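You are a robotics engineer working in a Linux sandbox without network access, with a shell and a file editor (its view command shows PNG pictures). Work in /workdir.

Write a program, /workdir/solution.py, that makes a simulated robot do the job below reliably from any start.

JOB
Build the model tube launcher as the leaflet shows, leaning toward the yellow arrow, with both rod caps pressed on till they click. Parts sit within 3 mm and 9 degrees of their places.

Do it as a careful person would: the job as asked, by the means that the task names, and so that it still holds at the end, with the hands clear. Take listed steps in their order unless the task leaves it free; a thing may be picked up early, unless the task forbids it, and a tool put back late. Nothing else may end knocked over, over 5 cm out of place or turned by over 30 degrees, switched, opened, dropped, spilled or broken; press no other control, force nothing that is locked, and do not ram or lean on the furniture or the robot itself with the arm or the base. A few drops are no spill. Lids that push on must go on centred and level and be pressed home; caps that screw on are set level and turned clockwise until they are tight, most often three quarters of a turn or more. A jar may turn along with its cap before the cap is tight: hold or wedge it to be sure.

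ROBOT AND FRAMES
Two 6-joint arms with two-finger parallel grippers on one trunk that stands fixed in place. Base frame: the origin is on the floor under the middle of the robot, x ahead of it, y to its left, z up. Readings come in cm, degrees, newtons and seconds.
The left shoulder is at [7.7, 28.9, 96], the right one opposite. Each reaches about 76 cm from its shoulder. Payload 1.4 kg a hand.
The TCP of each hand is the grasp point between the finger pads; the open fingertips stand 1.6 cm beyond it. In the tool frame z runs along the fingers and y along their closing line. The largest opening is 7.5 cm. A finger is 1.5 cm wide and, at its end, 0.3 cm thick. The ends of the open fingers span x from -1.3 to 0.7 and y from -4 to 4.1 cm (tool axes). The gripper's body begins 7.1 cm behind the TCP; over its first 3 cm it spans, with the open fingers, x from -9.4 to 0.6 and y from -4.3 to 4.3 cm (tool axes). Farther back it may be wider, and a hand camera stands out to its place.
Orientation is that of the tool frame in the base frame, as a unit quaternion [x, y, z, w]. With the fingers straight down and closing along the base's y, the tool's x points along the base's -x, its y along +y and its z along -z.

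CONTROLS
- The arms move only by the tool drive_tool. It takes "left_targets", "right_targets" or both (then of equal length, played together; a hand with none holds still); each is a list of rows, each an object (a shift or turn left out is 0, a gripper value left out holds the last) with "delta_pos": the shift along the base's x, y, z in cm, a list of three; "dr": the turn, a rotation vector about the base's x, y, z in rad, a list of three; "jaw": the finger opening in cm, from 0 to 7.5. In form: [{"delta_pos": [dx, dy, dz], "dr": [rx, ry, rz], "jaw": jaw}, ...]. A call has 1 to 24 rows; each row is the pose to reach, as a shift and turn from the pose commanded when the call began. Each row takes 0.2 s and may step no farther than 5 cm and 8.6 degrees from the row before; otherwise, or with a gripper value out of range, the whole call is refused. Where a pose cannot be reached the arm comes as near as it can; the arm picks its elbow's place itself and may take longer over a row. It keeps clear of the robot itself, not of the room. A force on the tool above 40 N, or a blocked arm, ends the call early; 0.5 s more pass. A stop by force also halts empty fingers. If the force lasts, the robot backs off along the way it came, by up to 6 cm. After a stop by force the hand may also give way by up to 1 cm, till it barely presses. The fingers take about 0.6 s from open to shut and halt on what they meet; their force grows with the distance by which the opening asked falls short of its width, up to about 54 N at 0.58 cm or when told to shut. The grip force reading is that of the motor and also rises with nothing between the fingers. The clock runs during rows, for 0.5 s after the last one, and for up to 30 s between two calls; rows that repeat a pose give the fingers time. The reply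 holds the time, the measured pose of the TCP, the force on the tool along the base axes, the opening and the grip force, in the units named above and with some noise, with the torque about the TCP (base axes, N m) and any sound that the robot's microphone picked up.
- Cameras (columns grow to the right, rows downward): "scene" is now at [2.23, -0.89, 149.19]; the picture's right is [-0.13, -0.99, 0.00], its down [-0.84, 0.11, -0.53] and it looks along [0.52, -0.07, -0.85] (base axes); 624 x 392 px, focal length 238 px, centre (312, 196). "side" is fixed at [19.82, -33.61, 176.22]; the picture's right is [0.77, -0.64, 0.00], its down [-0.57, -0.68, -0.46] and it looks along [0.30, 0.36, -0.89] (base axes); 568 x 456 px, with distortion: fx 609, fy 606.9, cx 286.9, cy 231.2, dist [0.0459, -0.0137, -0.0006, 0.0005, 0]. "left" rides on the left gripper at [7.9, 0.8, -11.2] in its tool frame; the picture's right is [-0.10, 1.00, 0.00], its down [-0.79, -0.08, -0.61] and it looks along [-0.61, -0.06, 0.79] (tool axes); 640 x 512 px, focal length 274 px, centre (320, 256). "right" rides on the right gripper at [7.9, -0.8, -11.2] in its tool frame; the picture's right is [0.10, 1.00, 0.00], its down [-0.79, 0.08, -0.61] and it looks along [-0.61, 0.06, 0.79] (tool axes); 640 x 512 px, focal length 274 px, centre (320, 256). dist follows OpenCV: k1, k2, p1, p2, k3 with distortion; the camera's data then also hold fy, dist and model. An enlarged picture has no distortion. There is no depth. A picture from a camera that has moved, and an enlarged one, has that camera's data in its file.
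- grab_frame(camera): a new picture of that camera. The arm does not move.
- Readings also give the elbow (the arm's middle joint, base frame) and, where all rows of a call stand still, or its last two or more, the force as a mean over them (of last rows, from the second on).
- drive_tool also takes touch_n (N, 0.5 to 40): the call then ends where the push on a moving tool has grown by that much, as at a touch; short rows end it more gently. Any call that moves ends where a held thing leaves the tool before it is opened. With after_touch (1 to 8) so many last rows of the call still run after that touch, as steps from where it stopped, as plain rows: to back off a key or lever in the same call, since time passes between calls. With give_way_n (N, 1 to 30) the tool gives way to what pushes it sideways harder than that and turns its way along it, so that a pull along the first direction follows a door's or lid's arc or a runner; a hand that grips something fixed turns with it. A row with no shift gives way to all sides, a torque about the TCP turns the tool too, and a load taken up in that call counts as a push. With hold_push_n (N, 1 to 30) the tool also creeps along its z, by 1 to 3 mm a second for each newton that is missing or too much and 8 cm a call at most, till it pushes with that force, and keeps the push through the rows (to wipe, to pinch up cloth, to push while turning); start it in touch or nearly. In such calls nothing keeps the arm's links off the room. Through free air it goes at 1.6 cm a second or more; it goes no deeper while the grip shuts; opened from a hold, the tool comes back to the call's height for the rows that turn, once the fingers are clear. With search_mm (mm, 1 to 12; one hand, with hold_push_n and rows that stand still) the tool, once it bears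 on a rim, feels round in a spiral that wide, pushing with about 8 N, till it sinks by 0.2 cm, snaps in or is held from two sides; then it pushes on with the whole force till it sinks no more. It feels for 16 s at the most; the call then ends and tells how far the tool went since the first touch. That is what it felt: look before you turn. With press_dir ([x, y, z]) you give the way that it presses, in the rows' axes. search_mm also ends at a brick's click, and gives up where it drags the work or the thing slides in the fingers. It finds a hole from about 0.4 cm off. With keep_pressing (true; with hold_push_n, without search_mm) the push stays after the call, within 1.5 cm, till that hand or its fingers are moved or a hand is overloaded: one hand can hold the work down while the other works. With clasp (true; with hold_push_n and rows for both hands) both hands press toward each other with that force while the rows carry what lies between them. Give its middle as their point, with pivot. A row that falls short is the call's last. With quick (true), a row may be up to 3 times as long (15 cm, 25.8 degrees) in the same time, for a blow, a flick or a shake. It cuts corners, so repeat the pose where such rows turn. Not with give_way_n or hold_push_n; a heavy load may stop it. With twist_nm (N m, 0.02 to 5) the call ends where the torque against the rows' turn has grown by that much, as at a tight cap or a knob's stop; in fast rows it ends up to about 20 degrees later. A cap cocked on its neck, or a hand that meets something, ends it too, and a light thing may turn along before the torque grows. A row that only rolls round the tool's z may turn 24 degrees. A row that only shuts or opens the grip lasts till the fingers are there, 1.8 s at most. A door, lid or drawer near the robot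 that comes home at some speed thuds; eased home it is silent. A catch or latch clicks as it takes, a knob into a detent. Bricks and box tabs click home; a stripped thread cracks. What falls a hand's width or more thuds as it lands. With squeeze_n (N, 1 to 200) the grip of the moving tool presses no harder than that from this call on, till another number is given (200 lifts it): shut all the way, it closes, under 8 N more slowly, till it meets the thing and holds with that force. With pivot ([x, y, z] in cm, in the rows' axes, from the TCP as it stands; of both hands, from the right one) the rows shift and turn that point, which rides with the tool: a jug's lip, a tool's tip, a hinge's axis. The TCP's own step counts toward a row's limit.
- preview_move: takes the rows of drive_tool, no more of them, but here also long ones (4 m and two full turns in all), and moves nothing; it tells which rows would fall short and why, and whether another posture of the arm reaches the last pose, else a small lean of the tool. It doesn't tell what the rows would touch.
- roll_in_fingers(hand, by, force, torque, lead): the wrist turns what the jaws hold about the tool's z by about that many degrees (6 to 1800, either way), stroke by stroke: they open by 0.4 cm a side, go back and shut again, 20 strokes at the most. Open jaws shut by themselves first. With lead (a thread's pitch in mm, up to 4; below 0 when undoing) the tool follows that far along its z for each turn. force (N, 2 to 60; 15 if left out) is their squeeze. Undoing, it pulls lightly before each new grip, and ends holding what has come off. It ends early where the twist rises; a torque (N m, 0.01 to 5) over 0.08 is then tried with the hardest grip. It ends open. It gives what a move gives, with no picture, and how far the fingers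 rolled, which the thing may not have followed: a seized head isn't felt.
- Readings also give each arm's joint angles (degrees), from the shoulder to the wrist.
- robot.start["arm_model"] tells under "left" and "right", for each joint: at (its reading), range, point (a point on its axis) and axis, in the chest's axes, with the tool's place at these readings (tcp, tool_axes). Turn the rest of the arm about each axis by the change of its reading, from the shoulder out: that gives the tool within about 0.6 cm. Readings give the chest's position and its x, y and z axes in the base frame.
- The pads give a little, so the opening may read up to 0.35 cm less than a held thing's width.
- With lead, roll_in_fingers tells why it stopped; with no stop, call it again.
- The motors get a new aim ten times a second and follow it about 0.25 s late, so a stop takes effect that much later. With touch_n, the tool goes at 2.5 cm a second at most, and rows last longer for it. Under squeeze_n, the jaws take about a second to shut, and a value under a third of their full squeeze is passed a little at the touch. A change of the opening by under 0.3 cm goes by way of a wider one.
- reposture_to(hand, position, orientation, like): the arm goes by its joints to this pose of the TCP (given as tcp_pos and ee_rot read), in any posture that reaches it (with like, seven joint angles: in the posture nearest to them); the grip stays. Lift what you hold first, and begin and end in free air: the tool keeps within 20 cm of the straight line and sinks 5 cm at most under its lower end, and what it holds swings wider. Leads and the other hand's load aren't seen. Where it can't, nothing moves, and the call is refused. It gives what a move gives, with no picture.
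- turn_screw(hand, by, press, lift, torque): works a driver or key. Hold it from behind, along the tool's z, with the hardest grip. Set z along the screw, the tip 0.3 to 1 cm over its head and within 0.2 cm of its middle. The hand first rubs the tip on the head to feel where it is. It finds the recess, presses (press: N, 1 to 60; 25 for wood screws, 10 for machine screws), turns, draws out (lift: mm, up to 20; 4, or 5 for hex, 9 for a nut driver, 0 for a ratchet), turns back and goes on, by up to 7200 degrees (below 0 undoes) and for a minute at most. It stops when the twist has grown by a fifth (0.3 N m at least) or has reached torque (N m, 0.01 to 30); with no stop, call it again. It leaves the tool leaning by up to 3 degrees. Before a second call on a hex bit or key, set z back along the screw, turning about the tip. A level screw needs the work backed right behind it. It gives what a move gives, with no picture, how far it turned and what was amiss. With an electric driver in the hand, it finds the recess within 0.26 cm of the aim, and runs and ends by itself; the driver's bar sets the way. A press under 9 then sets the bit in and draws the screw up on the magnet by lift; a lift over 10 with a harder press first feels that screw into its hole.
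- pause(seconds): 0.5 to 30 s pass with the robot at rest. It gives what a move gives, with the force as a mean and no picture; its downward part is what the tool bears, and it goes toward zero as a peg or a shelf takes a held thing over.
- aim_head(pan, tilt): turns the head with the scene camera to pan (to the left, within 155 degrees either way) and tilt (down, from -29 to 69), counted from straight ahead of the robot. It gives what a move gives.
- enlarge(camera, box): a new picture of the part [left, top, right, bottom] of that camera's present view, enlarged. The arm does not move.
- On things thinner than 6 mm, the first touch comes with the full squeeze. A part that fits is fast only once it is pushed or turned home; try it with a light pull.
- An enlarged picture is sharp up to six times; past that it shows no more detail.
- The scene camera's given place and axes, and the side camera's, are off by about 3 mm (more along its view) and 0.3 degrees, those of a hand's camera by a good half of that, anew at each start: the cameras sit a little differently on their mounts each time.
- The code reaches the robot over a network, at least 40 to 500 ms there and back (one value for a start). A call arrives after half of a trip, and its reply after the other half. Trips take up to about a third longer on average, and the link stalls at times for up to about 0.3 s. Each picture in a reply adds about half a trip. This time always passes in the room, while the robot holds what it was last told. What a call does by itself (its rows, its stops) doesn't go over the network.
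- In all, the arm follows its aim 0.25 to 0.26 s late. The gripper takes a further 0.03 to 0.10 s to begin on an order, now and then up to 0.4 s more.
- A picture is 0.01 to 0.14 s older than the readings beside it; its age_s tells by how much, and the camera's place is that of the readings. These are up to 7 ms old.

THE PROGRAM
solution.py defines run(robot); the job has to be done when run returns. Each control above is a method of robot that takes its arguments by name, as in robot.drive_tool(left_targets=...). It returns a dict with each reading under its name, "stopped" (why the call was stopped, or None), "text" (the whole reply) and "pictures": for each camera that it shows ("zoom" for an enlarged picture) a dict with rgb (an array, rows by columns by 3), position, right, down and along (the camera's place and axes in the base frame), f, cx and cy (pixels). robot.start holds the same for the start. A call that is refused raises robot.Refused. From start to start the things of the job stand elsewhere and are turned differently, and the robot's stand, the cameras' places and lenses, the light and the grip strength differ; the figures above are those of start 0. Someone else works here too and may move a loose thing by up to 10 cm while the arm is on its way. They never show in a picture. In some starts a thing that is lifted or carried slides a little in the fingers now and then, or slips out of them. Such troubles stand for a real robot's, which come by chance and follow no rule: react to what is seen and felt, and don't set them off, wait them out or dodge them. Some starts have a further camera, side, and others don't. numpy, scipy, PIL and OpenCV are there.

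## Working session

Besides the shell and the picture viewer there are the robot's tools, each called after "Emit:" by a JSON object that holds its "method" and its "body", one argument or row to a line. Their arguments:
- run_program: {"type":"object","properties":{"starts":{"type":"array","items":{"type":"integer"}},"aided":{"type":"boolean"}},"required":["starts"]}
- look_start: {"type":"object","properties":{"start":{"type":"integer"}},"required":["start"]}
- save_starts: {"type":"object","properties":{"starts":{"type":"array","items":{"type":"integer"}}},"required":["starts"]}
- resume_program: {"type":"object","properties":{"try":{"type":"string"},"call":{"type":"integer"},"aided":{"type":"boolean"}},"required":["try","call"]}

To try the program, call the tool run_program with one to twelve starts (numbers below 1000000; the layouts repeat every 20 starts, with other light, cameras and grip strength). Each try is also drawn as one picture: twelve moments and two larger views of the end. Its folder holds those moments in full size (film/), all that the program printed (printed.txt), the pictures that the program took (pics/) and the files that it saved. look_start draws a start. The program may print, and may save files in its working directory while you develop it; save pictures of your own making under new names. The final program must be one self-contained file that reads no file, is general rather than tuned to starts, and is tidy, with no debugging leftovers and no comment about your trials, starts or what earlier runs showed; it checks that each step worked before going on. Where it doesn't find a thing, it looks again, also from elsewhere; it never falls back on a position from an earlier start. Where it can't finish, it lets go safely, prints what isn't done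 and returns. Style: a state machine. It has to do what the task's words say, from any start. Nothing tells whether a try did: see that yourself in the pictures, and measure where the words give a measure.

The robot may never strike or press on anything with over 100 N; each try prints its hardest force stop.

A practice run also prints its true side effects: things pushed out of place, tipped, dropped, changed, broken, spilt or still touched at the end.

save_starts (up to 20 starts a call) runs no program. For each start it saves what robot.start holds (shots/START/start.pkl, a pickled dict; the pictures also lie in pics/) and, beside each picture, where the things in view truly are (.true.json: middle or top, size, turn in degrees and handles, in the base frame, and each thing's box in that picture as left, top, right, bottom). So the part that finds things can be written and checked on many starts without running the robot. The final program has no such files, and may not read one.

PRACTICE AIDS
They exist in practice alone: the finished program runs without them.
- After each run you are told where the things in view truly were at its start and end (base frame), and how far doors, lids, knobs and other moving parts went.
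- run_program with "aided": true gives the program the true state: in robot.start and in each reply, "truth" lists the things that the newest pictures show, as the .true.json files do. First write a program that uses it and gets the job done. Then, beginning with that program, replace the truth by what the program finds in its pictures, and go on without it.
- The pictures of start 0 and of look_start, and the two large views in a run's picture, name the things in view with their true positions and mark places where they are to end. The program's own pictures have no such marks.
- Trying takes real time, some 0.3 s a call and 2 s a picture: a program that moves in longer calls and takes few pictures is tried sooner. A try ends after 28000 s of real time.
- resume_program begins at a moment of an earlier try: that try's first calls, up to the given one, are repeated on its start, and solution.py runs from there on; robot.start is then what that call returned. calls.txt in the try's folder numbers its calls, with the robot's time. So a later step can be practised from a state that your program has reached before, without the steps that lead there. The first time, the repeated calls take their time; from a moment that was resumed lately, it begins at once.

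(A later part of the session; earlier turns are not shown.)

```bash
cd /workdir/dev; wc -l *.py build.sh; cat build.sh; cat p1_geom.py p2_models.py
```

```text
    18 ana1.py
    17 ana2.py
    23 ana2b.py
    12 ana3.py
    14 ana3b.py
    10 ana5.py
     7 ana6.py
    12 ana7.py
    57 base.py
    14 bias.py
   112 dbg.py
    17 exp1.py
    31 exp2.py
    33 exp3.py
    16 exp4.py
    24 exp5.py
    16 exp6.py
     9 fake.py
    15 gam.py
    12 gam2.py
    25 gam3.py
    51 geo0.py
    36 geo1.py
    47 geo2.py
    42 geo3.py
    18 geo4.py
    19 kin2.py
    18 kin_test.py
    47 lib.py
    47 mock.py
    39 models_par.py
    13 mont.py
     9 ov.py
   198 p1_geom.py
    78 p2_models.py
   186 p3_fit.py
   201 p4_arm.py
   117 p5_find.py
   428 p6_job.py
    35 photo1.py
    25 play.py
    28 play2.py
     7 raw.py
     9 t_find.py
    20 tail.py
    24 tail2.py
    16 tail3.py
    12 x1.py
     6 build.sh
  2270 total
#!/bin/bash
# build.sh [stop_after] [resume state]   |  build.sh final
cd /workdir/dev
cat p1_geom.py p2_models.py p3_fit.py p4_arm.py p5_find.py p6_job.py > ../solution.py
if [ "$1" != final ]; then cat dbg.py >> ../solution.py; echo "STOP_AFTER = ${1:-99}; RESUME = '$2'" >> ../solution.py; fi
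cd ..; python3 -c "import solution"
"""Builds the model tube launcher with two arms, guided by the head and hand cameras.

Every part has a small solid model whose edges are fitted to the pictures. The arms'
own readings are only good to some millimetres and degrees, so each grasp and each
fit is aimed by where the hand's camera sees the part and its place.
Lengths are in cm, angles in degrees unless a rotation vector is meant.
"""
import cv2
import numpy as np
from scipy.spatial import ConvexHull
from scipy.spatial.transform import Rotation

inv = np.linalg.inv
norm = np.linalg.norm
X, Y, Z = np.eye(3)


# ---------------------------------------------------------------- poses

def turn(vector):
    """Rotation matrix of a rotation vector (rad)."""
    return cv2.Rodrigues(np.asarray(vector, float))[0]


def turn_vector(matrix):
    return Rotation.from_matrix(matrix[:3, :3]).as_rotvec()


def pose(rotation=np.eye(3), position=(0, 0, 0)):
    out = np.eye(4)
    out[:3, :3] = rotation
    out[:3, 3] = position
    return out


def shift(x=0.0, y=0.0, z=0.0):
    return pose(position=(x, y, z))


def spin(axis, degrees):
    return pose(turn(np.radians(degrees) * np.asarray(axis)))


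def apply(transform, points):
    return np.asarray(points, float) @ transform[:3, :3].T + transform[:3, 3]


def unit(vector):
    vector = np.asarray(vector, float)
    return vector / np.maximum(norm(vector, axis=-1, keepdims=True), 1e-12)


def angle(a, b):
    return np.degrees(np.arccos(np.clip(unit(a) @ unit(b), -1, 1)))


def swing(a, b):
    """The least rotation that takes direction a to direction b."""
    return turn(unit(np.cross(a, b)) * np.radians(angle(a, b)))


def difference(goal, start):
    """The shift and the rotation vector, in the outer frame, that lead from start to goal."""
    return np.r_[goal[:3, 3] - start[:3, 3], turn_vector(goal[:3, :3] @ start[:3, :3].T)]


def heading(transform):
    return np.degrees(np.arctan2(transform[1, 0], transform[0, 0]))


# ---------------------------------------------------------------- solid models

class Shape:
    """Points along a thing's edges, and the convex solids that it is made of."""

    def __init__(self):
        self.point = np.zeros((0, 3))
        self.tangent = np.zeros((0, 3))
        self.faces = np.zeros((0, 2, 3))
        self.cones = []
        self.solids = []

    def _edge(self, point, tangent, first, second):
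        point, tangent, first, second = np.broadcast_arrays(point, tangent, first, second)
        self.point = np.vstack([self.point, point])
        self.tangent = np.vstack([self.tangent, unit(tangent)])
        self.faces = np.vstack([self.faces, np.stack([first, second], 1)])

    def line(self, a, b, first, second, pitch=0.25):
        a, b = np.asarray(a, float), np.asarray(b, float)
        count = max(2, int(round(norm(b - a) / pitch)))
        along = (np.arange(count)[:, None] + 0.75) / (count + 0.5)
        self._edge(a + along * (b - a), b - a, first, second)
        return self

    def solid(self, corners):
        corners = np.asarray(corners, float)
        planes = np.unique(ConvexHull(corners).equations.round(5), axis=0)
        middle = corners.mean(0)
        self.solids.append((planes, middle, norm(corners - middle, axis=1).max()))
        return self

    def block(self, lower, upper, pitch=0.25):
        """A convex block between two outlines of equally many corners."""
        lower, upper = np.asarray(lower, float), np.asarray(upper, float)
        middle = (lower.mean(0) + upper.mean(0)) / 2

        def outward(a, b, c):
            normal = unit(np.cross(b - a, c - a))
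            return normal * np.sign(normal @ (a - middle))

        count = len(lower)
        sides = [outward(lower[i], lower[(i + 1) % count], upper[i]) for i in range(count)]
        for i, side in enumerate(sides):
            j = (i + 1) % count
            self.line(lower[i], lower[j], side, outward(*lower[:3]), pitch)
            self.line(upper[i], upper[j], side, outward(*upper[:3]), pitch)
            self.line(lower[i], upper[i], side, sides[i - 1], pitch)
        return self.solid(np.vstack([lower, upper]))

    def circle(self, x, y, z, radius, first=(0, 1), second=(0, 1), count=24):
        """A rim about z; the normals of the faces that meet in it are (radial, axial)."""
        radial = ring(1.0, 0.0, count)
        self._edge(radial * radius + (x, y, z), np.cross(Z, radial),
                   first[0] * radial + first[1] * Z, second[0] * radial + second[1] * Z)
        return self

    def lathe(self, profile, rims, y=0.0, count=24):
        """A convex round body from (radius, z) pairs; rims lists those that show as edges."""
        steps = np.diff(np.asarray(profile, float), axis=0)
        normals = [(0, -1)] + [unit((dz, -dr)) for dr, dz in steps] + [(0, 1)]
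        for i in rims:
            self.circle(0, y, profile[i][1], profile[i][0], normals[i], normals[i + 1], count)
        for (r0, z0), (r1, z1) in zip(profile, profile[1:]):
            self.cones.append((np.array([0, y, z0]), np.array([0, y, z1]), r0, r1))
        return self.solid(np.vstack([ring(r, z, 12) + y * Y for r, z in profile]))

    def add(self, other, place=np.eye(4)):
        rotation = place[:3, :3]
        self._edge(apply(place, other.point), other.tangent @ rotation.T,
                   other.faces[:, 0] @ rotation.T, other.faces[:, 1] @ rotation.T)
        self.cones += [(apply(place, a), apply(place, b), r0, r1) for a, b, r0, r1 in other.cones]
        self.solids += [(planes @ inv(place), apply(place, middle), radius)
                        for planes, middle, radius in other.solids]
        return self

    def outline(self, eye):
        """Points and tangents of the edges and outlines that show from eye."""
        sight = unit(eye - self.point)
        facing = np.einsum('nkc,nc->nk', self.faces, sight)
        sliver = (facing.min(1) > 0) & (facing.min(1) < 0.06)
        shown = (facing.max(1) > 0.06) & ~sliver
        points, tangents = [self.point[shown]], [self.tangent[shown]]
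        for a, b, r0, r1 in self.cones:
            length = norm(b - a)
            axis = (b - a) / length
            height = (eye - a) @ axis
            across = eye - a - height * axis
            cosine = (r0 + (r1 - r0) * height / length) / max(norm(across), 1e-6)
            if abs(cosine) >= 0.98:
                continue
            count = max(2, int(round(length / 0.18)))
            along = (np.arange(count)[:, None] + 0.5) / count
            for side in (-1, 1):
                radial = cosine * unit(across) + side * np.sqrt(1 - cosine ** 2) * np.cross(axis, unit(across))
                start, end = a + r0 * radial, b + r1 * radial
                points.append(start + along * (end - start))
                tangents.append(np.tile(unit(end - start), (count, 1)))
        points, tangents = np.vstack(points), np.vstack(tangents)
        free = ~self.hides(points, eye, -0.03)
        return points[free], tangents[free]

    def hides(self, points, eye, margin):
        """Which points lie behind (or in) this thing, grown by margin, as seen from eye."""
        hidden = np.zeros(len(points), bool)
        rays = eye - points
        sight = unit(rays)
        for planes, middle, radius in self.solids:
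            near = np.flatnonzero(norm(np.cross(middle - points, sight), axis=1) < radius + abs(margin))
            depth = points[near] @ planes[:, :3].T + planes[:, 3] - margin
            rate = rays[near] @ planes[:, :3].T
            rate[np.abs(rate) < 1e-9] = 1e-9
            reach = -depth / rate
            enter = np.where(rate < 0, reach, 0).max(1, initial=0)
            leave = np.where(rate > 0, reach, 1).min(1, initial=1)
            hidden[near[enter < leave]] = True
        return hidden


def ring(radius, z, count):
    angles = (np.arange(count) + 0.5) * 2 * np.pi / count
    return np.column_stack([radius * np.cos(angles), radius * np.sin(angles), np.full(count, z)])


def square(half_x, half_y, z):
    return [(-half_x, -half_y, z), (half_x, -half_y, z), (half_x, half_y, z), (-half_x, half_y, z)]


# ---------------------------------------------------------------- the kit and the hand

DOWN = pose(np.diag([-1.0, 1.0, -1.0]))
SLOPE = shift(z=2.366) @ spin(Y, -25)
PINCH = shift(-0.25, 0, 1.0)
PEG_FOOT, PEG_TOP = 4.5, 5.9
ROD_Y, ROD_LENGTH = 5.6, 6.2
BREECH, SPACER, GUIDE, CAP, TUBE = 1.4, 2.6, 1.0, 1.7, 10.4
STACK = BREECH + SPACER + GUIDE
TUBE_FOOT = 0.3
RACK_HOLES = [(x, y) for x in (-3, 3) for y in (-4.8, 0, 4.8)]
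ARROW = [(-6.3, 0, 1.22), (-4.9, -1.2, 1.22), (-4.9, 1.2, 1.22)]


def mount_shape():
    shape = Shape().block(square(6.5, 7.5, 0), square(6.5, 7.5, 1.2), 0.4)
    shape.lathe([(4.39, 1.2), (4.39, 1.8)], [0, 1], count=56)
    shape.block(ring(3.4, 1.8, 8), ring(2.8, PEG_FOOT, 8))
    shape.block(square(0.5, 0.5, PEG_FOOT), square(0.5, 0.5, 5.6), 0.15)
    shape.block(square(0.5, 0.5, 5.6), square(0.35, 0.35, PEG_TOP), 0.15)
    for i in range(3):
        shape.line(ARROW[i - 1], ARROW[i], Z, Z, 0.2)
    return shape


def cradle_shape():
    foot = square(2.5, 6.5, 0)
    top = [(x, y, SLOPE[2, 3] + x * SLOPE[2, 0] / SLOPE[0, 0]) for x, y, _ in foot]
    rods = Shape()
    for y in (-ROD_Y, ROD_Y):
        rods.lathe([(0.3, 0), (0.3, ROD_LENGTH - 0.3), (0.135, ROD_LENGTH)], [0, 1, 2], y, 12)
    return Shape().block(foot, top).add(rods, SLOPE)


def plate_shape(height):
    shape = Shape().block(square(2.8, 6.5, 0), square(2.8, 6.5, height))
    for y in (-3, 0, 3):
        shape.circle(-1.5, y, height, 0.75, count=20).circle(1.5, y, height, 0.75, count=20)
    return shape.circle(0, -ROD_Y, height, 0.35, count=12).circle(0, ROD_Y, height, 0.35, count=12)


def spacer_shape():
    return Shape().lathe([(0.75, 0), (0.75, SPACER)], [0, 1], count=36).circle(0, 0, SPACER, 0.35)


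def cap_shape():
    return Shape().lathe([(0.8, 0), (0.8, 1.5), (0.6, CAP)], [0, 1, 2], count=36)


def tube_shape(width=1.4):
    profile = [(0.46, 0), (width / 2, 0.3), (width / 2, 9.2), (0.385 * width, 9.9), (0.155, TUBE)]
    return Shape().lathe(profile, [0, 4], count=36).circle(0, 0, 9.18, 0.7, (1, 0), (1, 0), 36)


def rack_shape():
    shape = Shape().block(square(4.7, 6.5, 0), square(4.7, 6.5, 2.2), 0.4)
    for x, y in RACK_HOLES:
        shape.circle(x, y, 2.2, 0.78)
    return shape


def hand_shape(opening):
    """The fingers and the gripper's body in the tool's frame."""
    shape = Shape().solid(np.array(square(5, 5.5, -6.3) + square(5, 5.5, -10)) - 4.4 * X)
    for side in (-1, 1):
        inner = side * (opening / 2 + 0.1)
        cuts = [np.array([(back, inner, z), (front, inner, z), (front, inner + side * thick, z),
                          (back, inner + side * thick, z)])
                for z, back, front, thick in ((1.6, -1.09, 0.55, 0.2), (-1.16, -2.99, 0.6, 0.65),
                                              (-4.5, -5.15, 0.64, 2.0), (-6.5, -6.45, 0.66, 2.4))]
        for a, b in zip(cuts, cuts[1:]):
            shape.solid(np.vstack([a, b]))
        for a, b in zip(cuts[:2], cuts[1:3]):
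            shape.line(a[0], b[0], -X, -side * Y, 0.15).line(a[2], b[2], X, X, 0.15)
        shape.line(cuts[0][1], cuts[0][2], X, X, 0.05)
    return shape
```

```bash
cd /workdir/dev; cat p3_fit.py p4_arm.py
```

```text
# ---------------------------------------------------------------- fitting models to pictures

GLARE = 0.55  # px by which a blurred edge seems to lie toward its dark side


class Picture:
    """A picture with its camera. Poses called 'seen' are in this camera's frame."""

    def __init__(self, data):
        self.rgb = np.asarray(data['rgb'], np.float32)
        self.f = float(data['f'])
        self.centre = np.array([data['cx'], data['cy']], float) - 0.5
        axes = np.column_stack([data['right'], data['down'], data['along']])
        self.camera = pose(Rotation.from_matrix(axes).as_matrix(), data['position'])
        self.size = np.array(self.rgb.shape[1::-1])
        self.smooth = cv2.GaussianBlur(self.rgb, (0, 0), 0.8)
        self.blockers, self.maps = [], {}

    def pixels(self, points):
        points = np.asarray(points, float)
        return points[..., :2] / np.maximum(points[..., 2:], 0.5) * self.f + self.centre

    def rays(self, pixels):
        flat = (np.asarray(pixels, float) - self.centre) / self.f
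        return np.concatenate([flat, np.ones_like(flat[..., :1])], -1)

    def inside(self, pixels, border=3):
        return np.all((pixels >= border) & (pixels < self.size - border), -1)

    def colours(self, pixels):
        pixels = np.asarray(pixels, np.float32)
        grid = pixels.reshape(len(pixels), -1, 2)
        out = cv2.remap(self.smooth, grid, None, cv2.INTER_LINEAR, borderMode=cv2.BORDER_REPLICATE)
        return out.reshape(pixels.shape[:-1] + (3,))

    def edges(self, shape, seen, blockers=()):
        """The model's edge points that show: in the camera's frame, in pixels, and their normals."""
        points, tangents = shape.outline(inv(seen)[:3, 3])
        points, tangents = apply(seen, points), tangents @ seen[:3, :3].T
        pixels = self.pixels(points)
        along = self.pixels(points + 0.01 * tangents) - pixels
        keep = self.inside(pixels) & (points[:, 2] > 2) & (norm(along, axis=1) * points[:, 2] > 0.002 * self.f)
        for other, place, margin in blockers:
            back = inv(place)
            keep[keep] = ~other.hides(apply(back, points[keep]), back[:3, 3], margin)
        along = unit(along[keep])
        return points[keep], pixels[keep], np.column_stack([along[:, 1], -along[:, 0]])

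    def edge_offsets(self, pixels, normals, reach):
        """How far along its normal each point is from the likeliest edge, and that edge's contrast."""
        steps = np.arange(-int(reach) - 3, int(reach) + 4)
        along = normals[:, ::-1] * (-1, 1)
        line = pixels[:, None] + steps[:, None] * normals[:, None]
        profile = sum(self.colours(line + k * along[:, None]) for k in (-1.5, 0, 1.5)) / 3
        level = norm(profile, axis=2)
        slope = norm(profile[:, 2:] - profile[:, :-2], axis=2)
        contrast = slope / (level[:, 1:-1] + 60)
        left, middle, right = slope[:, :-2], slope[:, 1:-1], slope[:, 2:]
        peak = (middle > left) & (middle >= right) & (contrast[:, 1:-1] > 0.02)
        place = steps[2:-2] + 0.5 * (left - right) / np.minimum(left - 2 * middle + right, -1e-6)
        place += GLARE * (level[:, 4:] - level[:, :-4]) / (level[:, 4:] + level[:, :-4] + 10)
        merit = peak * np.sqrt(np.minimum(contrast[:, 1:-1], 0.25)) * np.exp(-(steps[2:-2] / (reach + 0.5)) ** 2)
        rows, best = np.arange(len(pixels)), merit.argmax(1)
        found = merit[rows, best] > 0
        return np.where(found, place[rows, best], 99.0), found * contrast[rows, best + 1]

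    def edge_maps(self, scale):
        """For eight directions, how much a shrunken picture shows an edge across that direction."""
        if scale not in self.maps:
            small = cv2.resize(self.smooth, None, fx=1 / scale, fy=1 / scale, interpolation=cv2.INTER_AREA)
            level = norm(small, axis=2) + 60
            gx, gy = (cv2.Sobel(small, cv2.CV_32F, *d) / 4 for d in ((1, 0), (0, 1)))
            whole = np.sqrt((gx ** 2 + gy ** 2).sum(2)) + 1e-3
            strength = np.clip((whole / level - 0.02) / 0.08, 0, 1)
            layers = []
            for a in np.arange(8) * np.pi / 8:
                share = norm(gx * float(np.cos(a)) + gy * float(np.sin(a)), axis=2) / whole
                layer = cv2.dilate(strength * share ** 10, np.ones((2, 2)))
                layer = cv2.GaussianBlur(layer, (0, 0), 0.9)
                layers.append(layer - 0.7 * cv2.blur(layer, (15, 15)))
            self.maps[scale] = layers
        return self.maps[scale]


class Fit:
    """A fitted pose: share of the model's edge points that lie on edges, and how many those are."""

    def __init__(self, picture, seen, share=0.0, count=0):
        self.seen, self.place, self.share, self.count = seen, picture.camera @ seen, share, count

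    @property
    def merit(self):
        return self.share * self.count


def refine(picture, shape, seen, blockers=(), expected=None, pivot=(0, 0, 0),
           sigma=(4, 4, 4, 1, 1, 1), reaches=(8, 6, 4, 3, 2, 2)):
    """Moves a model onto the edges near it.

    It is drawn toward the expected pose; sigma tells how far that may be off, in degrees about
    and cm along the model's axes through pivot.
    """
    expected = seen if expected is None else expected
    frame = expected @ shift(*pivot)
    back = inv(frame)
    stiffness = np.diag(1 / np.r_[np.radians(sigma[:3]), sigma[3:]] ** 2)
    for reach in reaches:
        points, pixels, normals = picture.edges(shape, seen, blockers)
        if len(points) < 8:
            return Fit(picture, seen)
        offsets, contrast = picture.edge_offsets(pixels, normals, reach)
        pull = np.column_stack([normals, -(normals * points[:, :2]).sum(1) / points[:, 2]])
        pull = (pull * picture.f / points[:, 2:]) @ frame[:3, :3]
        rates = np.hstack([np.cross(apply(back, points), pull), pull])
        off = back @ seen @ inv(expected) @ frame
        off = np.r_[turn_vector(off), off[:3, 3]]
        step = np.zeros(6)
        for width in np.array([1.0, 0.6, 0.4, 0.3]) * reach:
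            weight = 0.5 * np.minimum(contrast / 0.08, 1) / (1 + ((offsets - rates @ step) / width) ** 2) ** 2
            normal = rates.T @ (rates * weight[:, None]) + stiffness
            step = np.linalg.solve(normal, rates.T @ (weight * offsets) - stiffness @ off)
        seen = frame @ pose(turn(step[:3]), step[3:]) @ back @ seen
    on_edge = np.abs(offsets - rates @ step) < 0.9
    return Fit(picture, seen, on_edge.mean(), int(on_edge.sum()))


def match(picture, shape, guesses, reach, blockers=(), keep=3):
    """Slides each guessed pose over the picture by up to reach cm; gives the best few poses."""
    found = []
    for seen in guesses:
        points, pixels, normals = picture.edges(shape, seen, blockers)
        if len(points) < 8:
            continue
        middle = points.mean(0)
        scale = int(np.clip(round(np.sqrt(pixels.var(0).sum()) / 35), 1, 4))
        layers = picture.edge_maps(scale)
        span = max(2, int(reach * picture.f / middle[2] / scale))
        height, width = layers[0].shape
        every = max(1, len(points) // 160)
        cells = ((pixels[::every] + 0.5) / scale).round().astype(int)
        ways = (np.arctan2(normals[::every, 1], normals[::every, 0]) * 8 / np.pi).round().astype(int) % 8
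        score = np.zeros((2 * span + 1, 2 * span + 1), np.float32)
        for (u, v), way in zip(cells - span, ways):
            patch = layers[way][max(v, 0):min(v + 2 * span + 1, height), max(u, 0):min(u + 2 * span + 1, width)]
            top, left = max(-v, 0), max(-u, 0)
            score[top:top + patch.shape[0], left:left + patch.shape[1]] += patch
        for _ in range(2):
            v, u = np.unravel_index(score.argmax(), score.shape)
            target = picture.rays(picture.pixels(middle) + scale * (np.array([u, v]) - span))
            found.append((score[v, u] / len(cells), pose(swing(middle, target)) @ seen))
            score[max(v - 4, 0):v + 5, max(u - 4, 0):u + 5] = -np.inf
    found.sort(key=lambda item: -item[0])
    return [seen for _, seen in found[:keep]]


def search(picture, shape, expected, reach, blockers=(), rolls=(-2.5, 0, 2.5), **prior):
    """Finds a model that may be up to reach cm to the side of where it is expected."""
    starts = [expected]
    points = picture.edges(shape, expected, blockers)[0]
    if reach and len(points) >= 8:
        middle = points.mean(0)
        guesses = [shift(*(middle * depth)) @ spin(unit(middle), roll) @ expected
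                   for roll in rolls for depth in (-0.04, 0, 0.04)]
        starts += match(picture, shape, guesses, reach, blockers)
    return max((refine(picture, shape, seen, blockers, expected, **prior) for seen in starts),
               key=lambda fit: fit.merit)


def locate(picture, shape, places, reach=0.0, blockers=(), **options):
    """The best fit near any of these places. They and the blockers (shape, place, margin) are in the base frame."""
    back = inv(picture.camera)
    blockers = picture.blockers + [(other, back @ place, margin) for other, place, margin in blockers]
    return max((search(picture, shape, back @ place, reach, blockers, **options) for place in places),
               key=lambda fit: fit.merit)


def enlarged(robot, name, lens, points, margin):
    """A new picture of camera name round points (in its frame); lens is any whole picture of it."""
    pixels = lens.pixels(points)
    border = margin * lens.f / max(np.median(points[:, 2]), 5)
    low, high = np.maximum(pixels.min(0) - border, 0), np.minimum(pixels.max(0) + border, lens.size)
    size = lens.size * np.clip(((high - low) / lens.size).max(), 1 / 6, 1)
    corner = np.clip((low + high - size) / 2, 0, lens.size - size)
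    return Picture(robot.enlarge(camera=name, box=np.r_[corner, corner + size].tolist())['pictures']['zoom'])


# ---------------------------------------------------------------- arms

class Trouble(Exception):
    """A step did not go as it should."""


class Arm:
    """One arm, steered joint by joint so that the friction of each joint is allowed for.

    A motor comes to rest short of its order: by centre + band when it went up, by
    centre - band when it went down. Both numbers are learnt from every free move.
    The joint's angle q trails the motor's by the play of its gear.
    """
    JOINTS = [0, 1, 3, 4, 5, 6]
    BAND = np.array([0.38, 1.8, 0.95, 1.2, 1.2, 0.7])
    PLAY = np.array([0.12, 0.08, 0.02, 0.02, 0.07, 0.05])
    STIFFNESS = np.array([80, 80, 80, 10, 10, 10])
    SCATTER = np.array([0.06, 0.15, 0.15, 0.1, 0.1, 0.1])

    def __init__(self, robot, side):
        self.robot, self.side = robot, side
        model = robot.start['arm_model'][side]
        chest = pose(np.transpose(robot.start['chest axes']), robot.start['chest position'])
        self.zero = np.array(model['at'])[self.JOINTS]
        self.low, self.high = (np.array(model['range'])[self.JOINTS] + (5, -5)).T
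        self.low[2] = 25
        self.pivots = apply(chest, np.array(model['point'])[self.JOINTS])
        self.axes = unit(np.array(model['axis'])[self.JOINTS] @ chest[:3, :3].T)
        self.home = chest @ pose(Rotation.from_matrix(np.transpose(model['tool_axes'])).as_matrix(), model['tcp'])
        self.offset, self.q, self.sounds = np.zeros(6), self.zero, ''
        self.read(robot.start)
        self.lens = Picture(robot.start['pictures'][side])
        self.eye = inv(self.tool) @ self.lens.camera
        self.order = self.motor
        self.friction = np.column_stack([np.zeros(6), self.BAND])
        self.doubt = np.array([np.diag([0.7, 0.15 * band]) ** 2 for band in self.BAND])

    def chain(self, q):
        """The tool's pose at these joint angles, and its shift and turn (rad) per degree of each."""
        frame, pivots, axes = np.eye(4), [], []
        for pivot, axis, change in zip(self.pivots, self.axes, q - self.zero):
            pivots.append(apply(frame, pivot))
            axes.append(frame[:3, :3] @ axis)
            rotation = turn(axis * np.radians(change))
            frame = frame @ pose(rotation, pivot - rotation @ pivot)
        tool = frame @ self.home
        return tool, np.radians(np.vstack([np.cross(axes, tool[:3, 3] - pivots).T, np.transpose(axes)]))

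    def solve(self, goal, q=None):
        """Joint angles for a pose of the tool; out of reach, its position counts for more than its turn."""
        q = (self.q if q is None else q) + self.offset
        scale = np.array([1, 1, 1, 5, 5, 5])
        for _ in range(40):
            tool, rates = self.chain(q)
            error, rates = difference(goal, tool) * scale, rates * scale[:, None]
            for _ in range(2):
                step = np.linalg.solve(rates.T @ rates + 2e-5 * np.eye(6), rates.T @ error)
                rates[:, ((q <= self.low) & (step < 0)) | ((q >= self.high) & (step > 0))] = 0
            q = np.clip(q + step * min(1, 15 / np.abs(step).max(initial=1)), self.low, self.high)
            if np.abs(step).max() < 0.003:
                break
        return q - self.offset

    def reaches(self, goal):
        """Whether the arm gets there with its elbow still well bent and no joint near its limit."""
        q = self.solve(goal, np.array([0, 35, 80, 45, 90, 0.0])) + self.offset
        return q[2] > 38 and np.all((q > self.low + 2) & (q < self.high - 2))

    def read(self, reply):
        q = np.array(reply[self.side + '_joint angles'])[self.JOINTS]
        told = pose(Rotation.from_quat(reply[self.side + '_ee_rot']).as_matrix(), reply[self.side + '_tcp_pos'])
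        tool, rates = self.chain(q)
        weight = np.array([4, 4, 4, 50, 50, 50])
        rates = rates * weight[:, None]
        self.motor = q + np.linalg.solve(rates.T @ rates + np.eye(6), rates.T @ (difference(told, tool) * weight))
        self.q = np.clip(self.q, self.motor - self.PLAY, self.motor + self.PLAY)
        self.sounds += str(reply.get('heard', ''))
        self.opening = reply[self.side + '_opening']

    @property
    def tool(self):
        return self.chain(self.q + self.offset)[0]

    @property
    def camera(self):
        return self.tool @ self.eye

    def drive(self, rows, order, **options):
        """Runs rows that end at this joint order. After a stop the order is only roughly known."""
        reply = self.robot.drive_tool(**{self.side + '_targets': rows}, **options)
        self.read(reply)
        self.order = order
        if reply['stopped']:
            self.order = self.motor + self.friction[:, 0]
            self.doubt[:, 0, 0] += self.BAND ** 2
            raise Trouble(f'the {self.side} arm stopped: {reply["stopped"]}')

    def play(self, orders, jaw=None):
        """Sends joint orders, one to a row; steps too long for a row are split."""
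        steps, last = [], self.order
        for order in orders:
            gap = difference(self.chain(order)[0], self.chain(last)[0])
            count = int(max(norm(gap[:3]) / 4.5, np.degrees(norm(gap[3:])) / 8)) + 1
            steps += list(np.linspace(last, order, count + 1)[1:])
            last = order
        for batch in np.array_split(steps, (len(steps) + 23) // 24):
            start = self.chain(self.order)[0]
            gaps = [difference(self.chain(order)[0], start) for order in batch]
            rows = [{'delta_pos': gap[:3].tolist(), 'dr': gap[3:].tolist()} for gap in gaps]
            if jaw is not None:
                rows[0]['jaw'] = float(jaw)
            self.drive(rows, batch[-1])

    def follow(self, legs, learn=True, jaw=None):
        """Goes along legs, each a list of joint angles, leading each joint by its friction and play."""
        centre, band = self.friction.T
        orders, start, last, motor = [], self.q, self.q, self.motor
        for leg in legs:
            path = np.vstack([last, leg])
            moving = np.ptp(path, axis=0) > 0.07
            ways = np.sign(np.diff(path, axis=0)) * moving
            ways = np.vstack([0.9 * ways[0], ways])
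            motors = np.where(moving, path + self.PLAY * ways, motor)
            orders += list(motors + centre + band * ways)
            turning = np.select([ways[-1] > 0, ways[-1] < 0], [path.min(0), path.max(0)], last)
            last, motor = np.where(moving, path[-1], last), motors[-1]
        self.play(orders + orders[-1:], jaw)
        self.q = np.clip(turning, self.motor - self.PLAY, self.motor + self.PLAY)
        travel = np.abs(self.q - start).max()
        self.doubt += np.diag([0.04 + 0.02 * travel, 0.003 * travel]) ** 2
        if learn:
            self.learn(ways[-1])

    def learn(self, ways):
        for j in np.flatnonzero(ways):
            row = np.array([1, ways[j]])
            gain = self.doubt[j] @ row / (row @ self.doubt[j] @ row + self.SCATTER[j] ** 2)
            self.friction[j] += gain * (self.order[j] - self.motor[j] - row @ self.friction[j])
            self.doubt[j] -= np.outer(gain, row @ self.doubt[j])

    def line(self, goal, start=None, pace=3.0):
        """Joint angles along the straight way to goal, at about pace cm a row, easing to a stop."""
        q = self.q if start is None else start
        tool = self.chain(q + self.offset)[0]
        gap = difference(goal, tool)
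        rows = max(norm(gap[:3]), np.degrees(norm(gap[3:])) / 2) / pace
        count = int(1.5 * rows) + 2
        path = []
        for share in np.sin(np.arange(1, count + 1) / count * np.pi / 2):
            q = self.solve(pose(turn(share * gap[3:]) @ tool[:3, :3], tool[:3, 3] + share * gap[:3]), q)
            path.append(q)
        return path

    def move(self, *goals, pace=3.0, **options):
        legs = []
        for goal in goals:
            legs.append(self.line(goal, legs[-1][-1] if legs else None, pace))
        self.follow(legs, **options)

    def travel(self, height, goal, *further, **options):
        """Goes up to at least this height, across, down to goal, and on to the further poses."""
        top = max(height, goal[2, 3])
        up, over = shift(z=max(top - self.tool[2, 3], 0)) @ self.tool, shift(z=top - goal[2, 3]) @ goal
        goals, last = [], self.tool
        for place in (up, over, goal, *further):
            if norm(difference(place, last)) > 0.3 or place is goal and not goals:
                goals.append(place)
                last = place
        self.move(*goals, pace=3.5, **options)

    def settle(self, goal, tolerance):
        for _ in range(3):
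            self.move(goal, pace=1.0)
            if norm(difference(goal, self.tool)[:3]) < tolerance:
                return

    def push(self, point, force):
        """Stays where it is and bears on what a point of the tool touches with this force (N)."""
        tool, rates = self.chain(self.q + self.offset)
        moves = rates[:3] + np.cross(rates[3:].T, tool[:3, :3] @ point).T
        torque = np.degrees(force @ moves) / 100
        bend = np.degrees(torque / self.STIFFNESS)
        centre, band = self.friction.T
        order = self.motor + centre + bend + np.clip(bend, -band, band)
        self.play(list(np.linspace(self.order, order, 6)[1:]) + [order] * 2)

    def set_jaw(self, opening, squeeze=200):
        """Lets the joints go slack, then opens or shuts the fingers."""
        order = self.motor + self.friction[:, 0]
        gap = difference(self.chain(order)[0], self.chain(self.order)[0])
        row = {'delta_pos': gap[:3].tolist(), 'dr': gap[3:].tolist()}
        self.drive([row, {**row, 'jaw': float(opening)}, row], order, squeeze_n=squeeze)

    def look(self, points, margin=0.8):
        """A picture by the hand's camera, enlarged round these points."""
        picture = enlarged(self.robot, self.side, self.lens, apply(inv(self.camera), points), margin)
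        picture.camera = self.camera
        picture.blockers = [(hand_shape(self.opening), inv(self.eye), 0.12)]
        return picture
```

```bash
cd /workdir/dev; cat p5_find.py; cat dbg.py
```

```text
# ---------------------------------------------------------------- finding things on the table

class Kind:
    """A sort of part: its model, its colour and points that show it, and how it is gripped.

    Grips are poses of the tool in the part's frame; width is what the fingers then span.
    """

    def __init__(self, name, shape, colour, marks, grips=(), width=0.0, symmetry=360):
        self.name, self.shape, self.colour, self.marks = name, shape, colour, np.array(marks, float)
        self.grips, self.width, self.symmetry = grips, width, symmetry
        self.round, self.squeeze = symmetry == 0, 200
        self.size = np.ptp(shape.point[:, :2], axis=0).min()
        self.height = shape.point[:, 2].max()


def grip(yaw, lean, height):
    """Fingers from above, leaning toward their camera, that pinch a part's axis at this height."""
    return shift(z=height) @ spin(Z, yaw) @ spin(Y, -lean) @ DOWN @ inv(PINCH)


def plate_kind(name, height, colour):
    marks = [(x, y, height) for x in (-2, 0, 2) for y in (-4.6, -1.5, 1.5, 4.6)]
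    return Kind(name, plate_shape(height), colour, marks, [grip(yaw, 15, 0.95) for yaw in (-90, 90)], 5.6, 180)


def tube_kind(colour):
    return Kind(colour + ' tube', tube_shape(), colour, [(0, 0, z) for z in (6.5, 7.0, 7.5, 8.0)],
                [grip(0, 30, 8.0)], 1.4, 0)


MOUNT = Kind('mount', mount_shape(), 'green', ring(2.0, PEG_FOOT, 8))
RACK = Kind('rack', rack_shape(), 'wood', square(4.2, 2.4, 2.2), symmetry=180)
CRADLE = Kind('cradle', cradle_shape(), 'green', apply(SLOPE, square(1.8, 4, 0) + square(1, 2, 0)),
              [grip(yaw, 20, 1.0) for yaw in (-90, 90)], 5.0)
BREECH_PLATE = plate_kind('breech plate', BREECH, 'grey')
GUIDE_PLATE = plate_kind('guide plate', GUIDE, 'white')
SPACERS = Kind('spacer', spacer_shape(), 'yellow', [(0, 0, z) for z in (0.6, 0.9, 1.2)],
               [grip(0, 25, 1.7)], 1.5, 0)
CAPS = Kind('rod cap', cap_shape(), 'black', np.vstack([ring(0.4, 0.4, 4), ring(0.4, 1.4, 4)]),
            [grip(0, 25, 1.15)], 1.6, 0)
TUBES = RED_TUBE, BLUE_TUBE = tube_kind('red'), tube_kind('blue')


def painted(picture, rgb, colour):
    """Which of these colours of the picture count as the named one."""
    r, g, b = np.moveaxis(rgb, -1, 0)
    level = (r + g + b) / np.percentile(picture.smooth[::8, ::8].sum(2), 65)
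    neutral = (r < 1.35 * b) & (b < 1.45 * r)
    return {'green': (g > 1.6 * r + 5) & (g > b),
            'yellow': (b < 0.42 * g) & (g > 0.62 * r) & (level > 0.15),
            'red': r > 2.5 * g + 10,
            'blue': (b > 1.15 * r + 5) & (b > 0.95 * g),
            'wood': (r > 1.3 * b) & (r > g) & (g > 1.1 * b),
            'black': (level < 0.4) & (r < 1.8 * b + 10) & (g < 1.6 * r + 5),
            'white': neutral & (level > 0.92),
            'grey': neutral & (level > 0.35) & (level < 0.92)}[colour]


def shows(picture, points, colour):
    """The share of these points (camera's frame) that have the named colour."""
    pixels = picture.pixels(points)
    return (painted(picture, picture.colours(pixels), colour) & picture.inside(pixels)).mean()


def on_level(picture, pixel, level):
    """The point at this height that a pixel shows."""
    ray = picture.camera[:3, :3] @ picture.rays(pixel)
    return picture.camera[:3, 3] + ray * (level - picture.camera[2, 3]) / min(ray[2], -0.05)


def likely_spots(picture, kind, level, count):
    """Points at this height where the picture has the kind's colour and many edges."""
    distance = norm(on_level(picture, picture.centre, level) - picture.camera[:3, 3])
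    size = min(kind.size, 6) * picture.f / distance
    edges = np.max(picture.edge_maps(1), axis=0).clip(0)
    colour = painted(picture, picture.smooth, kind.colour).astype(np.float32)
    cue = cv2.GaussianBlur(colour, (0, 0), size / 3) ** 2 * cv2.GaussianBlur(edges, (0, 0), size / 2)
    for _ in range(count):
        v, u = np.unravel_index(cue.argmax(), cue.shape)
        if cue[v, u] < 0.003:
            return
        cv2.circle(cue, (int(u), int(v)), int(size) + 1, 0, -1)
        yield on_level(picture, (u, v), level)


def standing(picture, kind, level, level_doubt=0.15):
    """The places where the picture shows this kind of part standing at this height, best first."""
    back, middle = inv(picture.camera), kind.marks.mean(0)
    yaws = [0] if kind.round else np.arange(0, kind.symmetry, 10)
    found = []
    for spot in likely_spots(picture, kind, level + middle[2], 12):
        guesses = [back @ shift(*spot) @ spin(Z, yaw) @ shift(*-middle) for yaw in yaws]
        for seen in match(picture, kind.shape, guesses, min(kind.size / 2, 3.5), keep=4):
            spot = on_level(picture, picture.pixels(apply(seen, middle)), level + middle[2])
            guess = back @ shift(*spot) @ spin(Z, heading(picture.camera @ seen)) @ shift(*-middle)
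            fit = refine(picture, kind.shape, guess, sigma=(0.3, 0.3, 0.1 if kind.round else 10, 2, 2, level_doubt),
                         reaches=(5, 4, 3, 2, 2))
            whole = picture.inside(picture.pixels(apply(fit.seen, kind.shape.point))).mean() > 0.95
            if whole and fit.share > 0.65 and shows(picture, apply(fit.seen, kind.marks), kind.colour) > 0.6:
                found.append((fit.share, fit.place))
    return distinct(found, kind.size)


def distinct(found, distance):
    """Of (merit, place) pairs, the best at each spot, best first."""
    kept = []
    for merit, place in sorted(found, key=lambda item: -item[0]):
        if all(norm(place[:3, 3] - other[:3, 3]) > distance for _, other in kept):
            kept.append((merit, place))
    return kept


def upright(place):
    return shift(*place[:3, 3]) @ spin(Z, heading(place))




# ======== development layer
import os, pickle, traceback, time as _time
np.set_printoptions(precision=2, suppress=True, linewidth=170, sign=' ', floatmode='fixed')
_D = dict(n=0, im=None, pic=None, calls=0, log=[], state='', fits='', fitlog=[], job=None, clock=0, events=[])
def _fmt(d): return ' '.join('%.1f' % v for v in d[:3, 3] * 10).replace('-0.0', '0').replace('0.0 ', '0 ') + ' r ' + ' '.join('%.1f' % v for v in np.degrees(turn_vector(d))).replace('-0.0', '0')
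def _flush():
    if _D['im'] is not None:
        cv2.putText(_D['im'], _D['tag'], (60, 16), 0, .55, (255, 0, 255), 1, cv2.LINE_AA)
        cv2.imwrite('f%03d.jpg' % _D['n'], _D['im'][..., ::-1], [1, 88]); _D['im'] = None
def _draw(pic, shape, seen, blockers):
    if _D['pic'] is not pic:
        _flush(); _D['pic'] = pic; _D['n'] = pic.number; _D['tag'] = _D['state']
    if _D['im'] is None: _D['im'] = np.ascontiguousarray(np.clip(pic.rgb, 0, 255).astype(np.uint8))
    _, px, n = pic.edges(shape, seen, blockers)
    if len(px):
        o, c = pic.edge_offsets(px, n, 2)
        for (u, v), oo in zip(px, o):
            cv2.circle(_D['im'], (int(round(u*16)), int(round(v*16))), 14, (0,255,255) if abs(oo) < .9 else (255,0,0), -1, cv2.LINE_AA, 4)
_pinit = Picture.__init__
def _pi(self, data): _pinit(self, data); self.number = _D['calls']
Picture.__init__ = _pi
_locate = locate
def locate(picture, shape, places, reach=0.0, blockers=(), **k):
    fit = _locate(picture, shape, places, reach, blockers, **k); job = _D['job']; arm = job.arm; back = inv(picture.camera)
    if shape is not job.stack or len(job.built) < 2 or not job.todo: _draw(picture, shape, fit.seen, picture.blockers + [(o, back @ a, m) for o, a, m in blockers])
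    _D['fitlog'].append(dict(call=_D['calls'], side=arm.side, q=arm.q.copy(), motor=arm.motor.copy(), order=arm.order.copy(), offset=arm.offset.copy(), eye=arm.eye, seen=fit.seen, share=fit.share, count=fit.count,
        state=_D['state'], n=len(shape.point), camera=picture.camera, built=len(job.built), expected=back @ places[0], opening=arm.opening, stack=shape is job.stack))
    d = inv(places[0]) @ fit.place
    _D['fits'] += ' (%s%.2f/%d %s)' % ('W' * (len(places) > 1), fit.share, fit.count, _fmt(d)) if k.get('reaches') is None else ' h%.2f' % fit.share
    return fit
def _wrap(name):
    inner = getattr(Job, name)
    def outer(self, *a, **k):
        _D['fits'] = ''
        try: return inner(self, *a, **k)
        finally:
            r = self.relation() if name == 'observe' else inv(self.grip) @ inv(self.part) @ self.arm.tool
            print('  #%d %s' % (_D['calls'], name[:3]), _fmt(r), _D['fits']); _D['fits'] = ''
    setattr(Job, name, outer)
_wrap('observe'); _wrap('see_loose')
class _Robot:
    def __init__(s, robot): s.r = robot; s.start = robot.start; s.Refused = robot.Refused
    def __getattr__(s, name):
        def call(**k):
            _D['calls'] += 1; r = getattr(s.r, name)(**k); _D['clock'] = r.get('clock', _D['clock'])
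            if r.get('stopped'): print('  #%d STOPPED' % _D['calls'], r['stopped']); _D['events'].append((_D['calls'], r['text']))
            if r.get('heard'): print('  #%d heard' % _D['calls'], repr(r['heard']))
            if 'truth' in r: _D['truth'] = r['truth']
            if name == 'drive_tool': _D['reply'] = {k: v for k, v in r.items() if k not in ('pictures', 'text')}
            return r
        return call
_drive = Arm.drive
def _p(self, rows, order, **k):
    try: _drive(self, rows, order, **k)
    finally: _D['log'].append(dict(call=_D['calls'], side=self.side, order=self.order.copy(), q=self.q.copy(), motor=self.motor.copy(), fr=self.friction.copy(), state=_D['state'], rows=len(rows), r=_D['reply']))
Arm.drive = _p
_push = Arm.push
def _pu(self, point, force):
    _push(self, point, force); print('  #%d push' % _D['calls'], force, 'felt', _D['reply'].get(self.side + '_mean force'))
Arm.push = _pu
ARMKEYS = ('order', 'friction', 'doubt', 'offset', 'eye', 'zero', 'low', 'high', 'pivots', 'axes', 'home')
def _states(job):
    for name in [n for n in vars(Job) if n in STATES]:
        def make(name, inner):
            def outer(self):
                _D['state'] = name + ' ' + (self.step.kind.name if self.todo else ''); _D['fits'] = ''
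                if name not in ('approach', 'close', 'insert', 'release', 'check'):
                    print('#%d %s' % (_D['calls'], _D['state'] + ' t=%d' % _D['clock'] if name in ('choose', 'recover') else name), ('open %.2f' % self.arm.opening) if name in ('carry', 'recover') and self.arm else '')
                if name == 'choose':
                    pickle.dump({k: v for k, v in vars(self).items() if k in ('mount', 'launcher', 'rack')} | dict(
                        loose={k.name: v for k, v in self.loose.items()}, built=len(self.built), arm=self.arm.side, start=self.robot.start, calls=_D['calls'], head=self.head and vars(self.head) | dict(maps={}),
                        arms=[{k: getattr(a, k) for k in ARMKEYS} for a in self.arms]), open('state%03d.pkl' % _D['calls'], 'wb'))
                    if len(self.built) >= STOP_AFTER: return None
                try: return inner(self)
                finally:
                    if _D['fits']: print('  #%d %s' % (_D['calls'], name), _D['fits'], 'twist %.1f' % self.twist if name == 'review' else '')
                    if name == 'survey': print('   loose', {k.name: [p[:3, 3].round(1).tolist() + [round(heading(p))] for p in v] for k, v in self.loose.items() if any(s.kind is k for s in self.todo)})
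            outer.__name__ = name
            return outer
        setattr(Job, name, make(name, getattr(Job, name)))
STATES = 'find_mount survey calibrate choose approach close carry insert press release check review square recover give_up look_around inspect turn_over'.split()
def run(robot):
    import builtins, io
    out = io.StringIO(); globals()['print'] = lambda *a, **k: builtins.print(*a, file=out, **k)
    try: _run(robot)
    finally:
        open('log.txt', 'w').write(out.getvalue())
        builtins.print('\n'.join(l[:120] for l in out.getvalue().split('\n') if any(w in l for w in ('Trouble', 'Error', 'Not done', 'Done')))[-500:])
def _run(robot):
    rb = _Robot(robot)
    if RESUME: S = pickle.load(open(RESUME, 'rb')); rb.start = S['start']
    job = _D['job'] = Job(rb); _states(job)
    try:
        if RESUME:
            _D['calls'] = S['calls']; now = rb.pause(seconds=0.5); job.head = Picture.__new__(Picture); vars(job.head).update(S['head'] | dict(blockers=[]))
            job.mount, job.launcher, job.rack = S['mount'], S.get('launcher', S.get('cradle')), S['rack']; job.calibrated = True
            kinds = {k.name: k for k in globals().values() if isinstance(k, Kind)}
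            job.loose = {kinds[k]: v for k, v in S['loose'].items()}
            job.built, job.todo = job.todo[:S['built']], job.todo[S['built']:]
            if job.built: job.stack = assembled(job.built)
            for a, d in zip(job.arms, S['arms']):
                vars(a).update(d); a.read(now)
                if a.side == S['arm']: job.arm = a
            job.find_mount = job.choose
        job.run()
    except Exception:
        print(traceback.format_exc()[-900:])
    finally:
        _flush(); pickle.dump(_D['log'], open('log.pkl', 'wb')); pickle.dump(_D['fitlog'], open('fits.pkl', 'wb')); pickle.dump(_D['events'], open('events.pkl', 'wb'))
        for a in job.arms: print(a.side, 'offset', a.offset, 'eye', a.eye[:3, 3], 'fr', a.friction.T.ravel())
```

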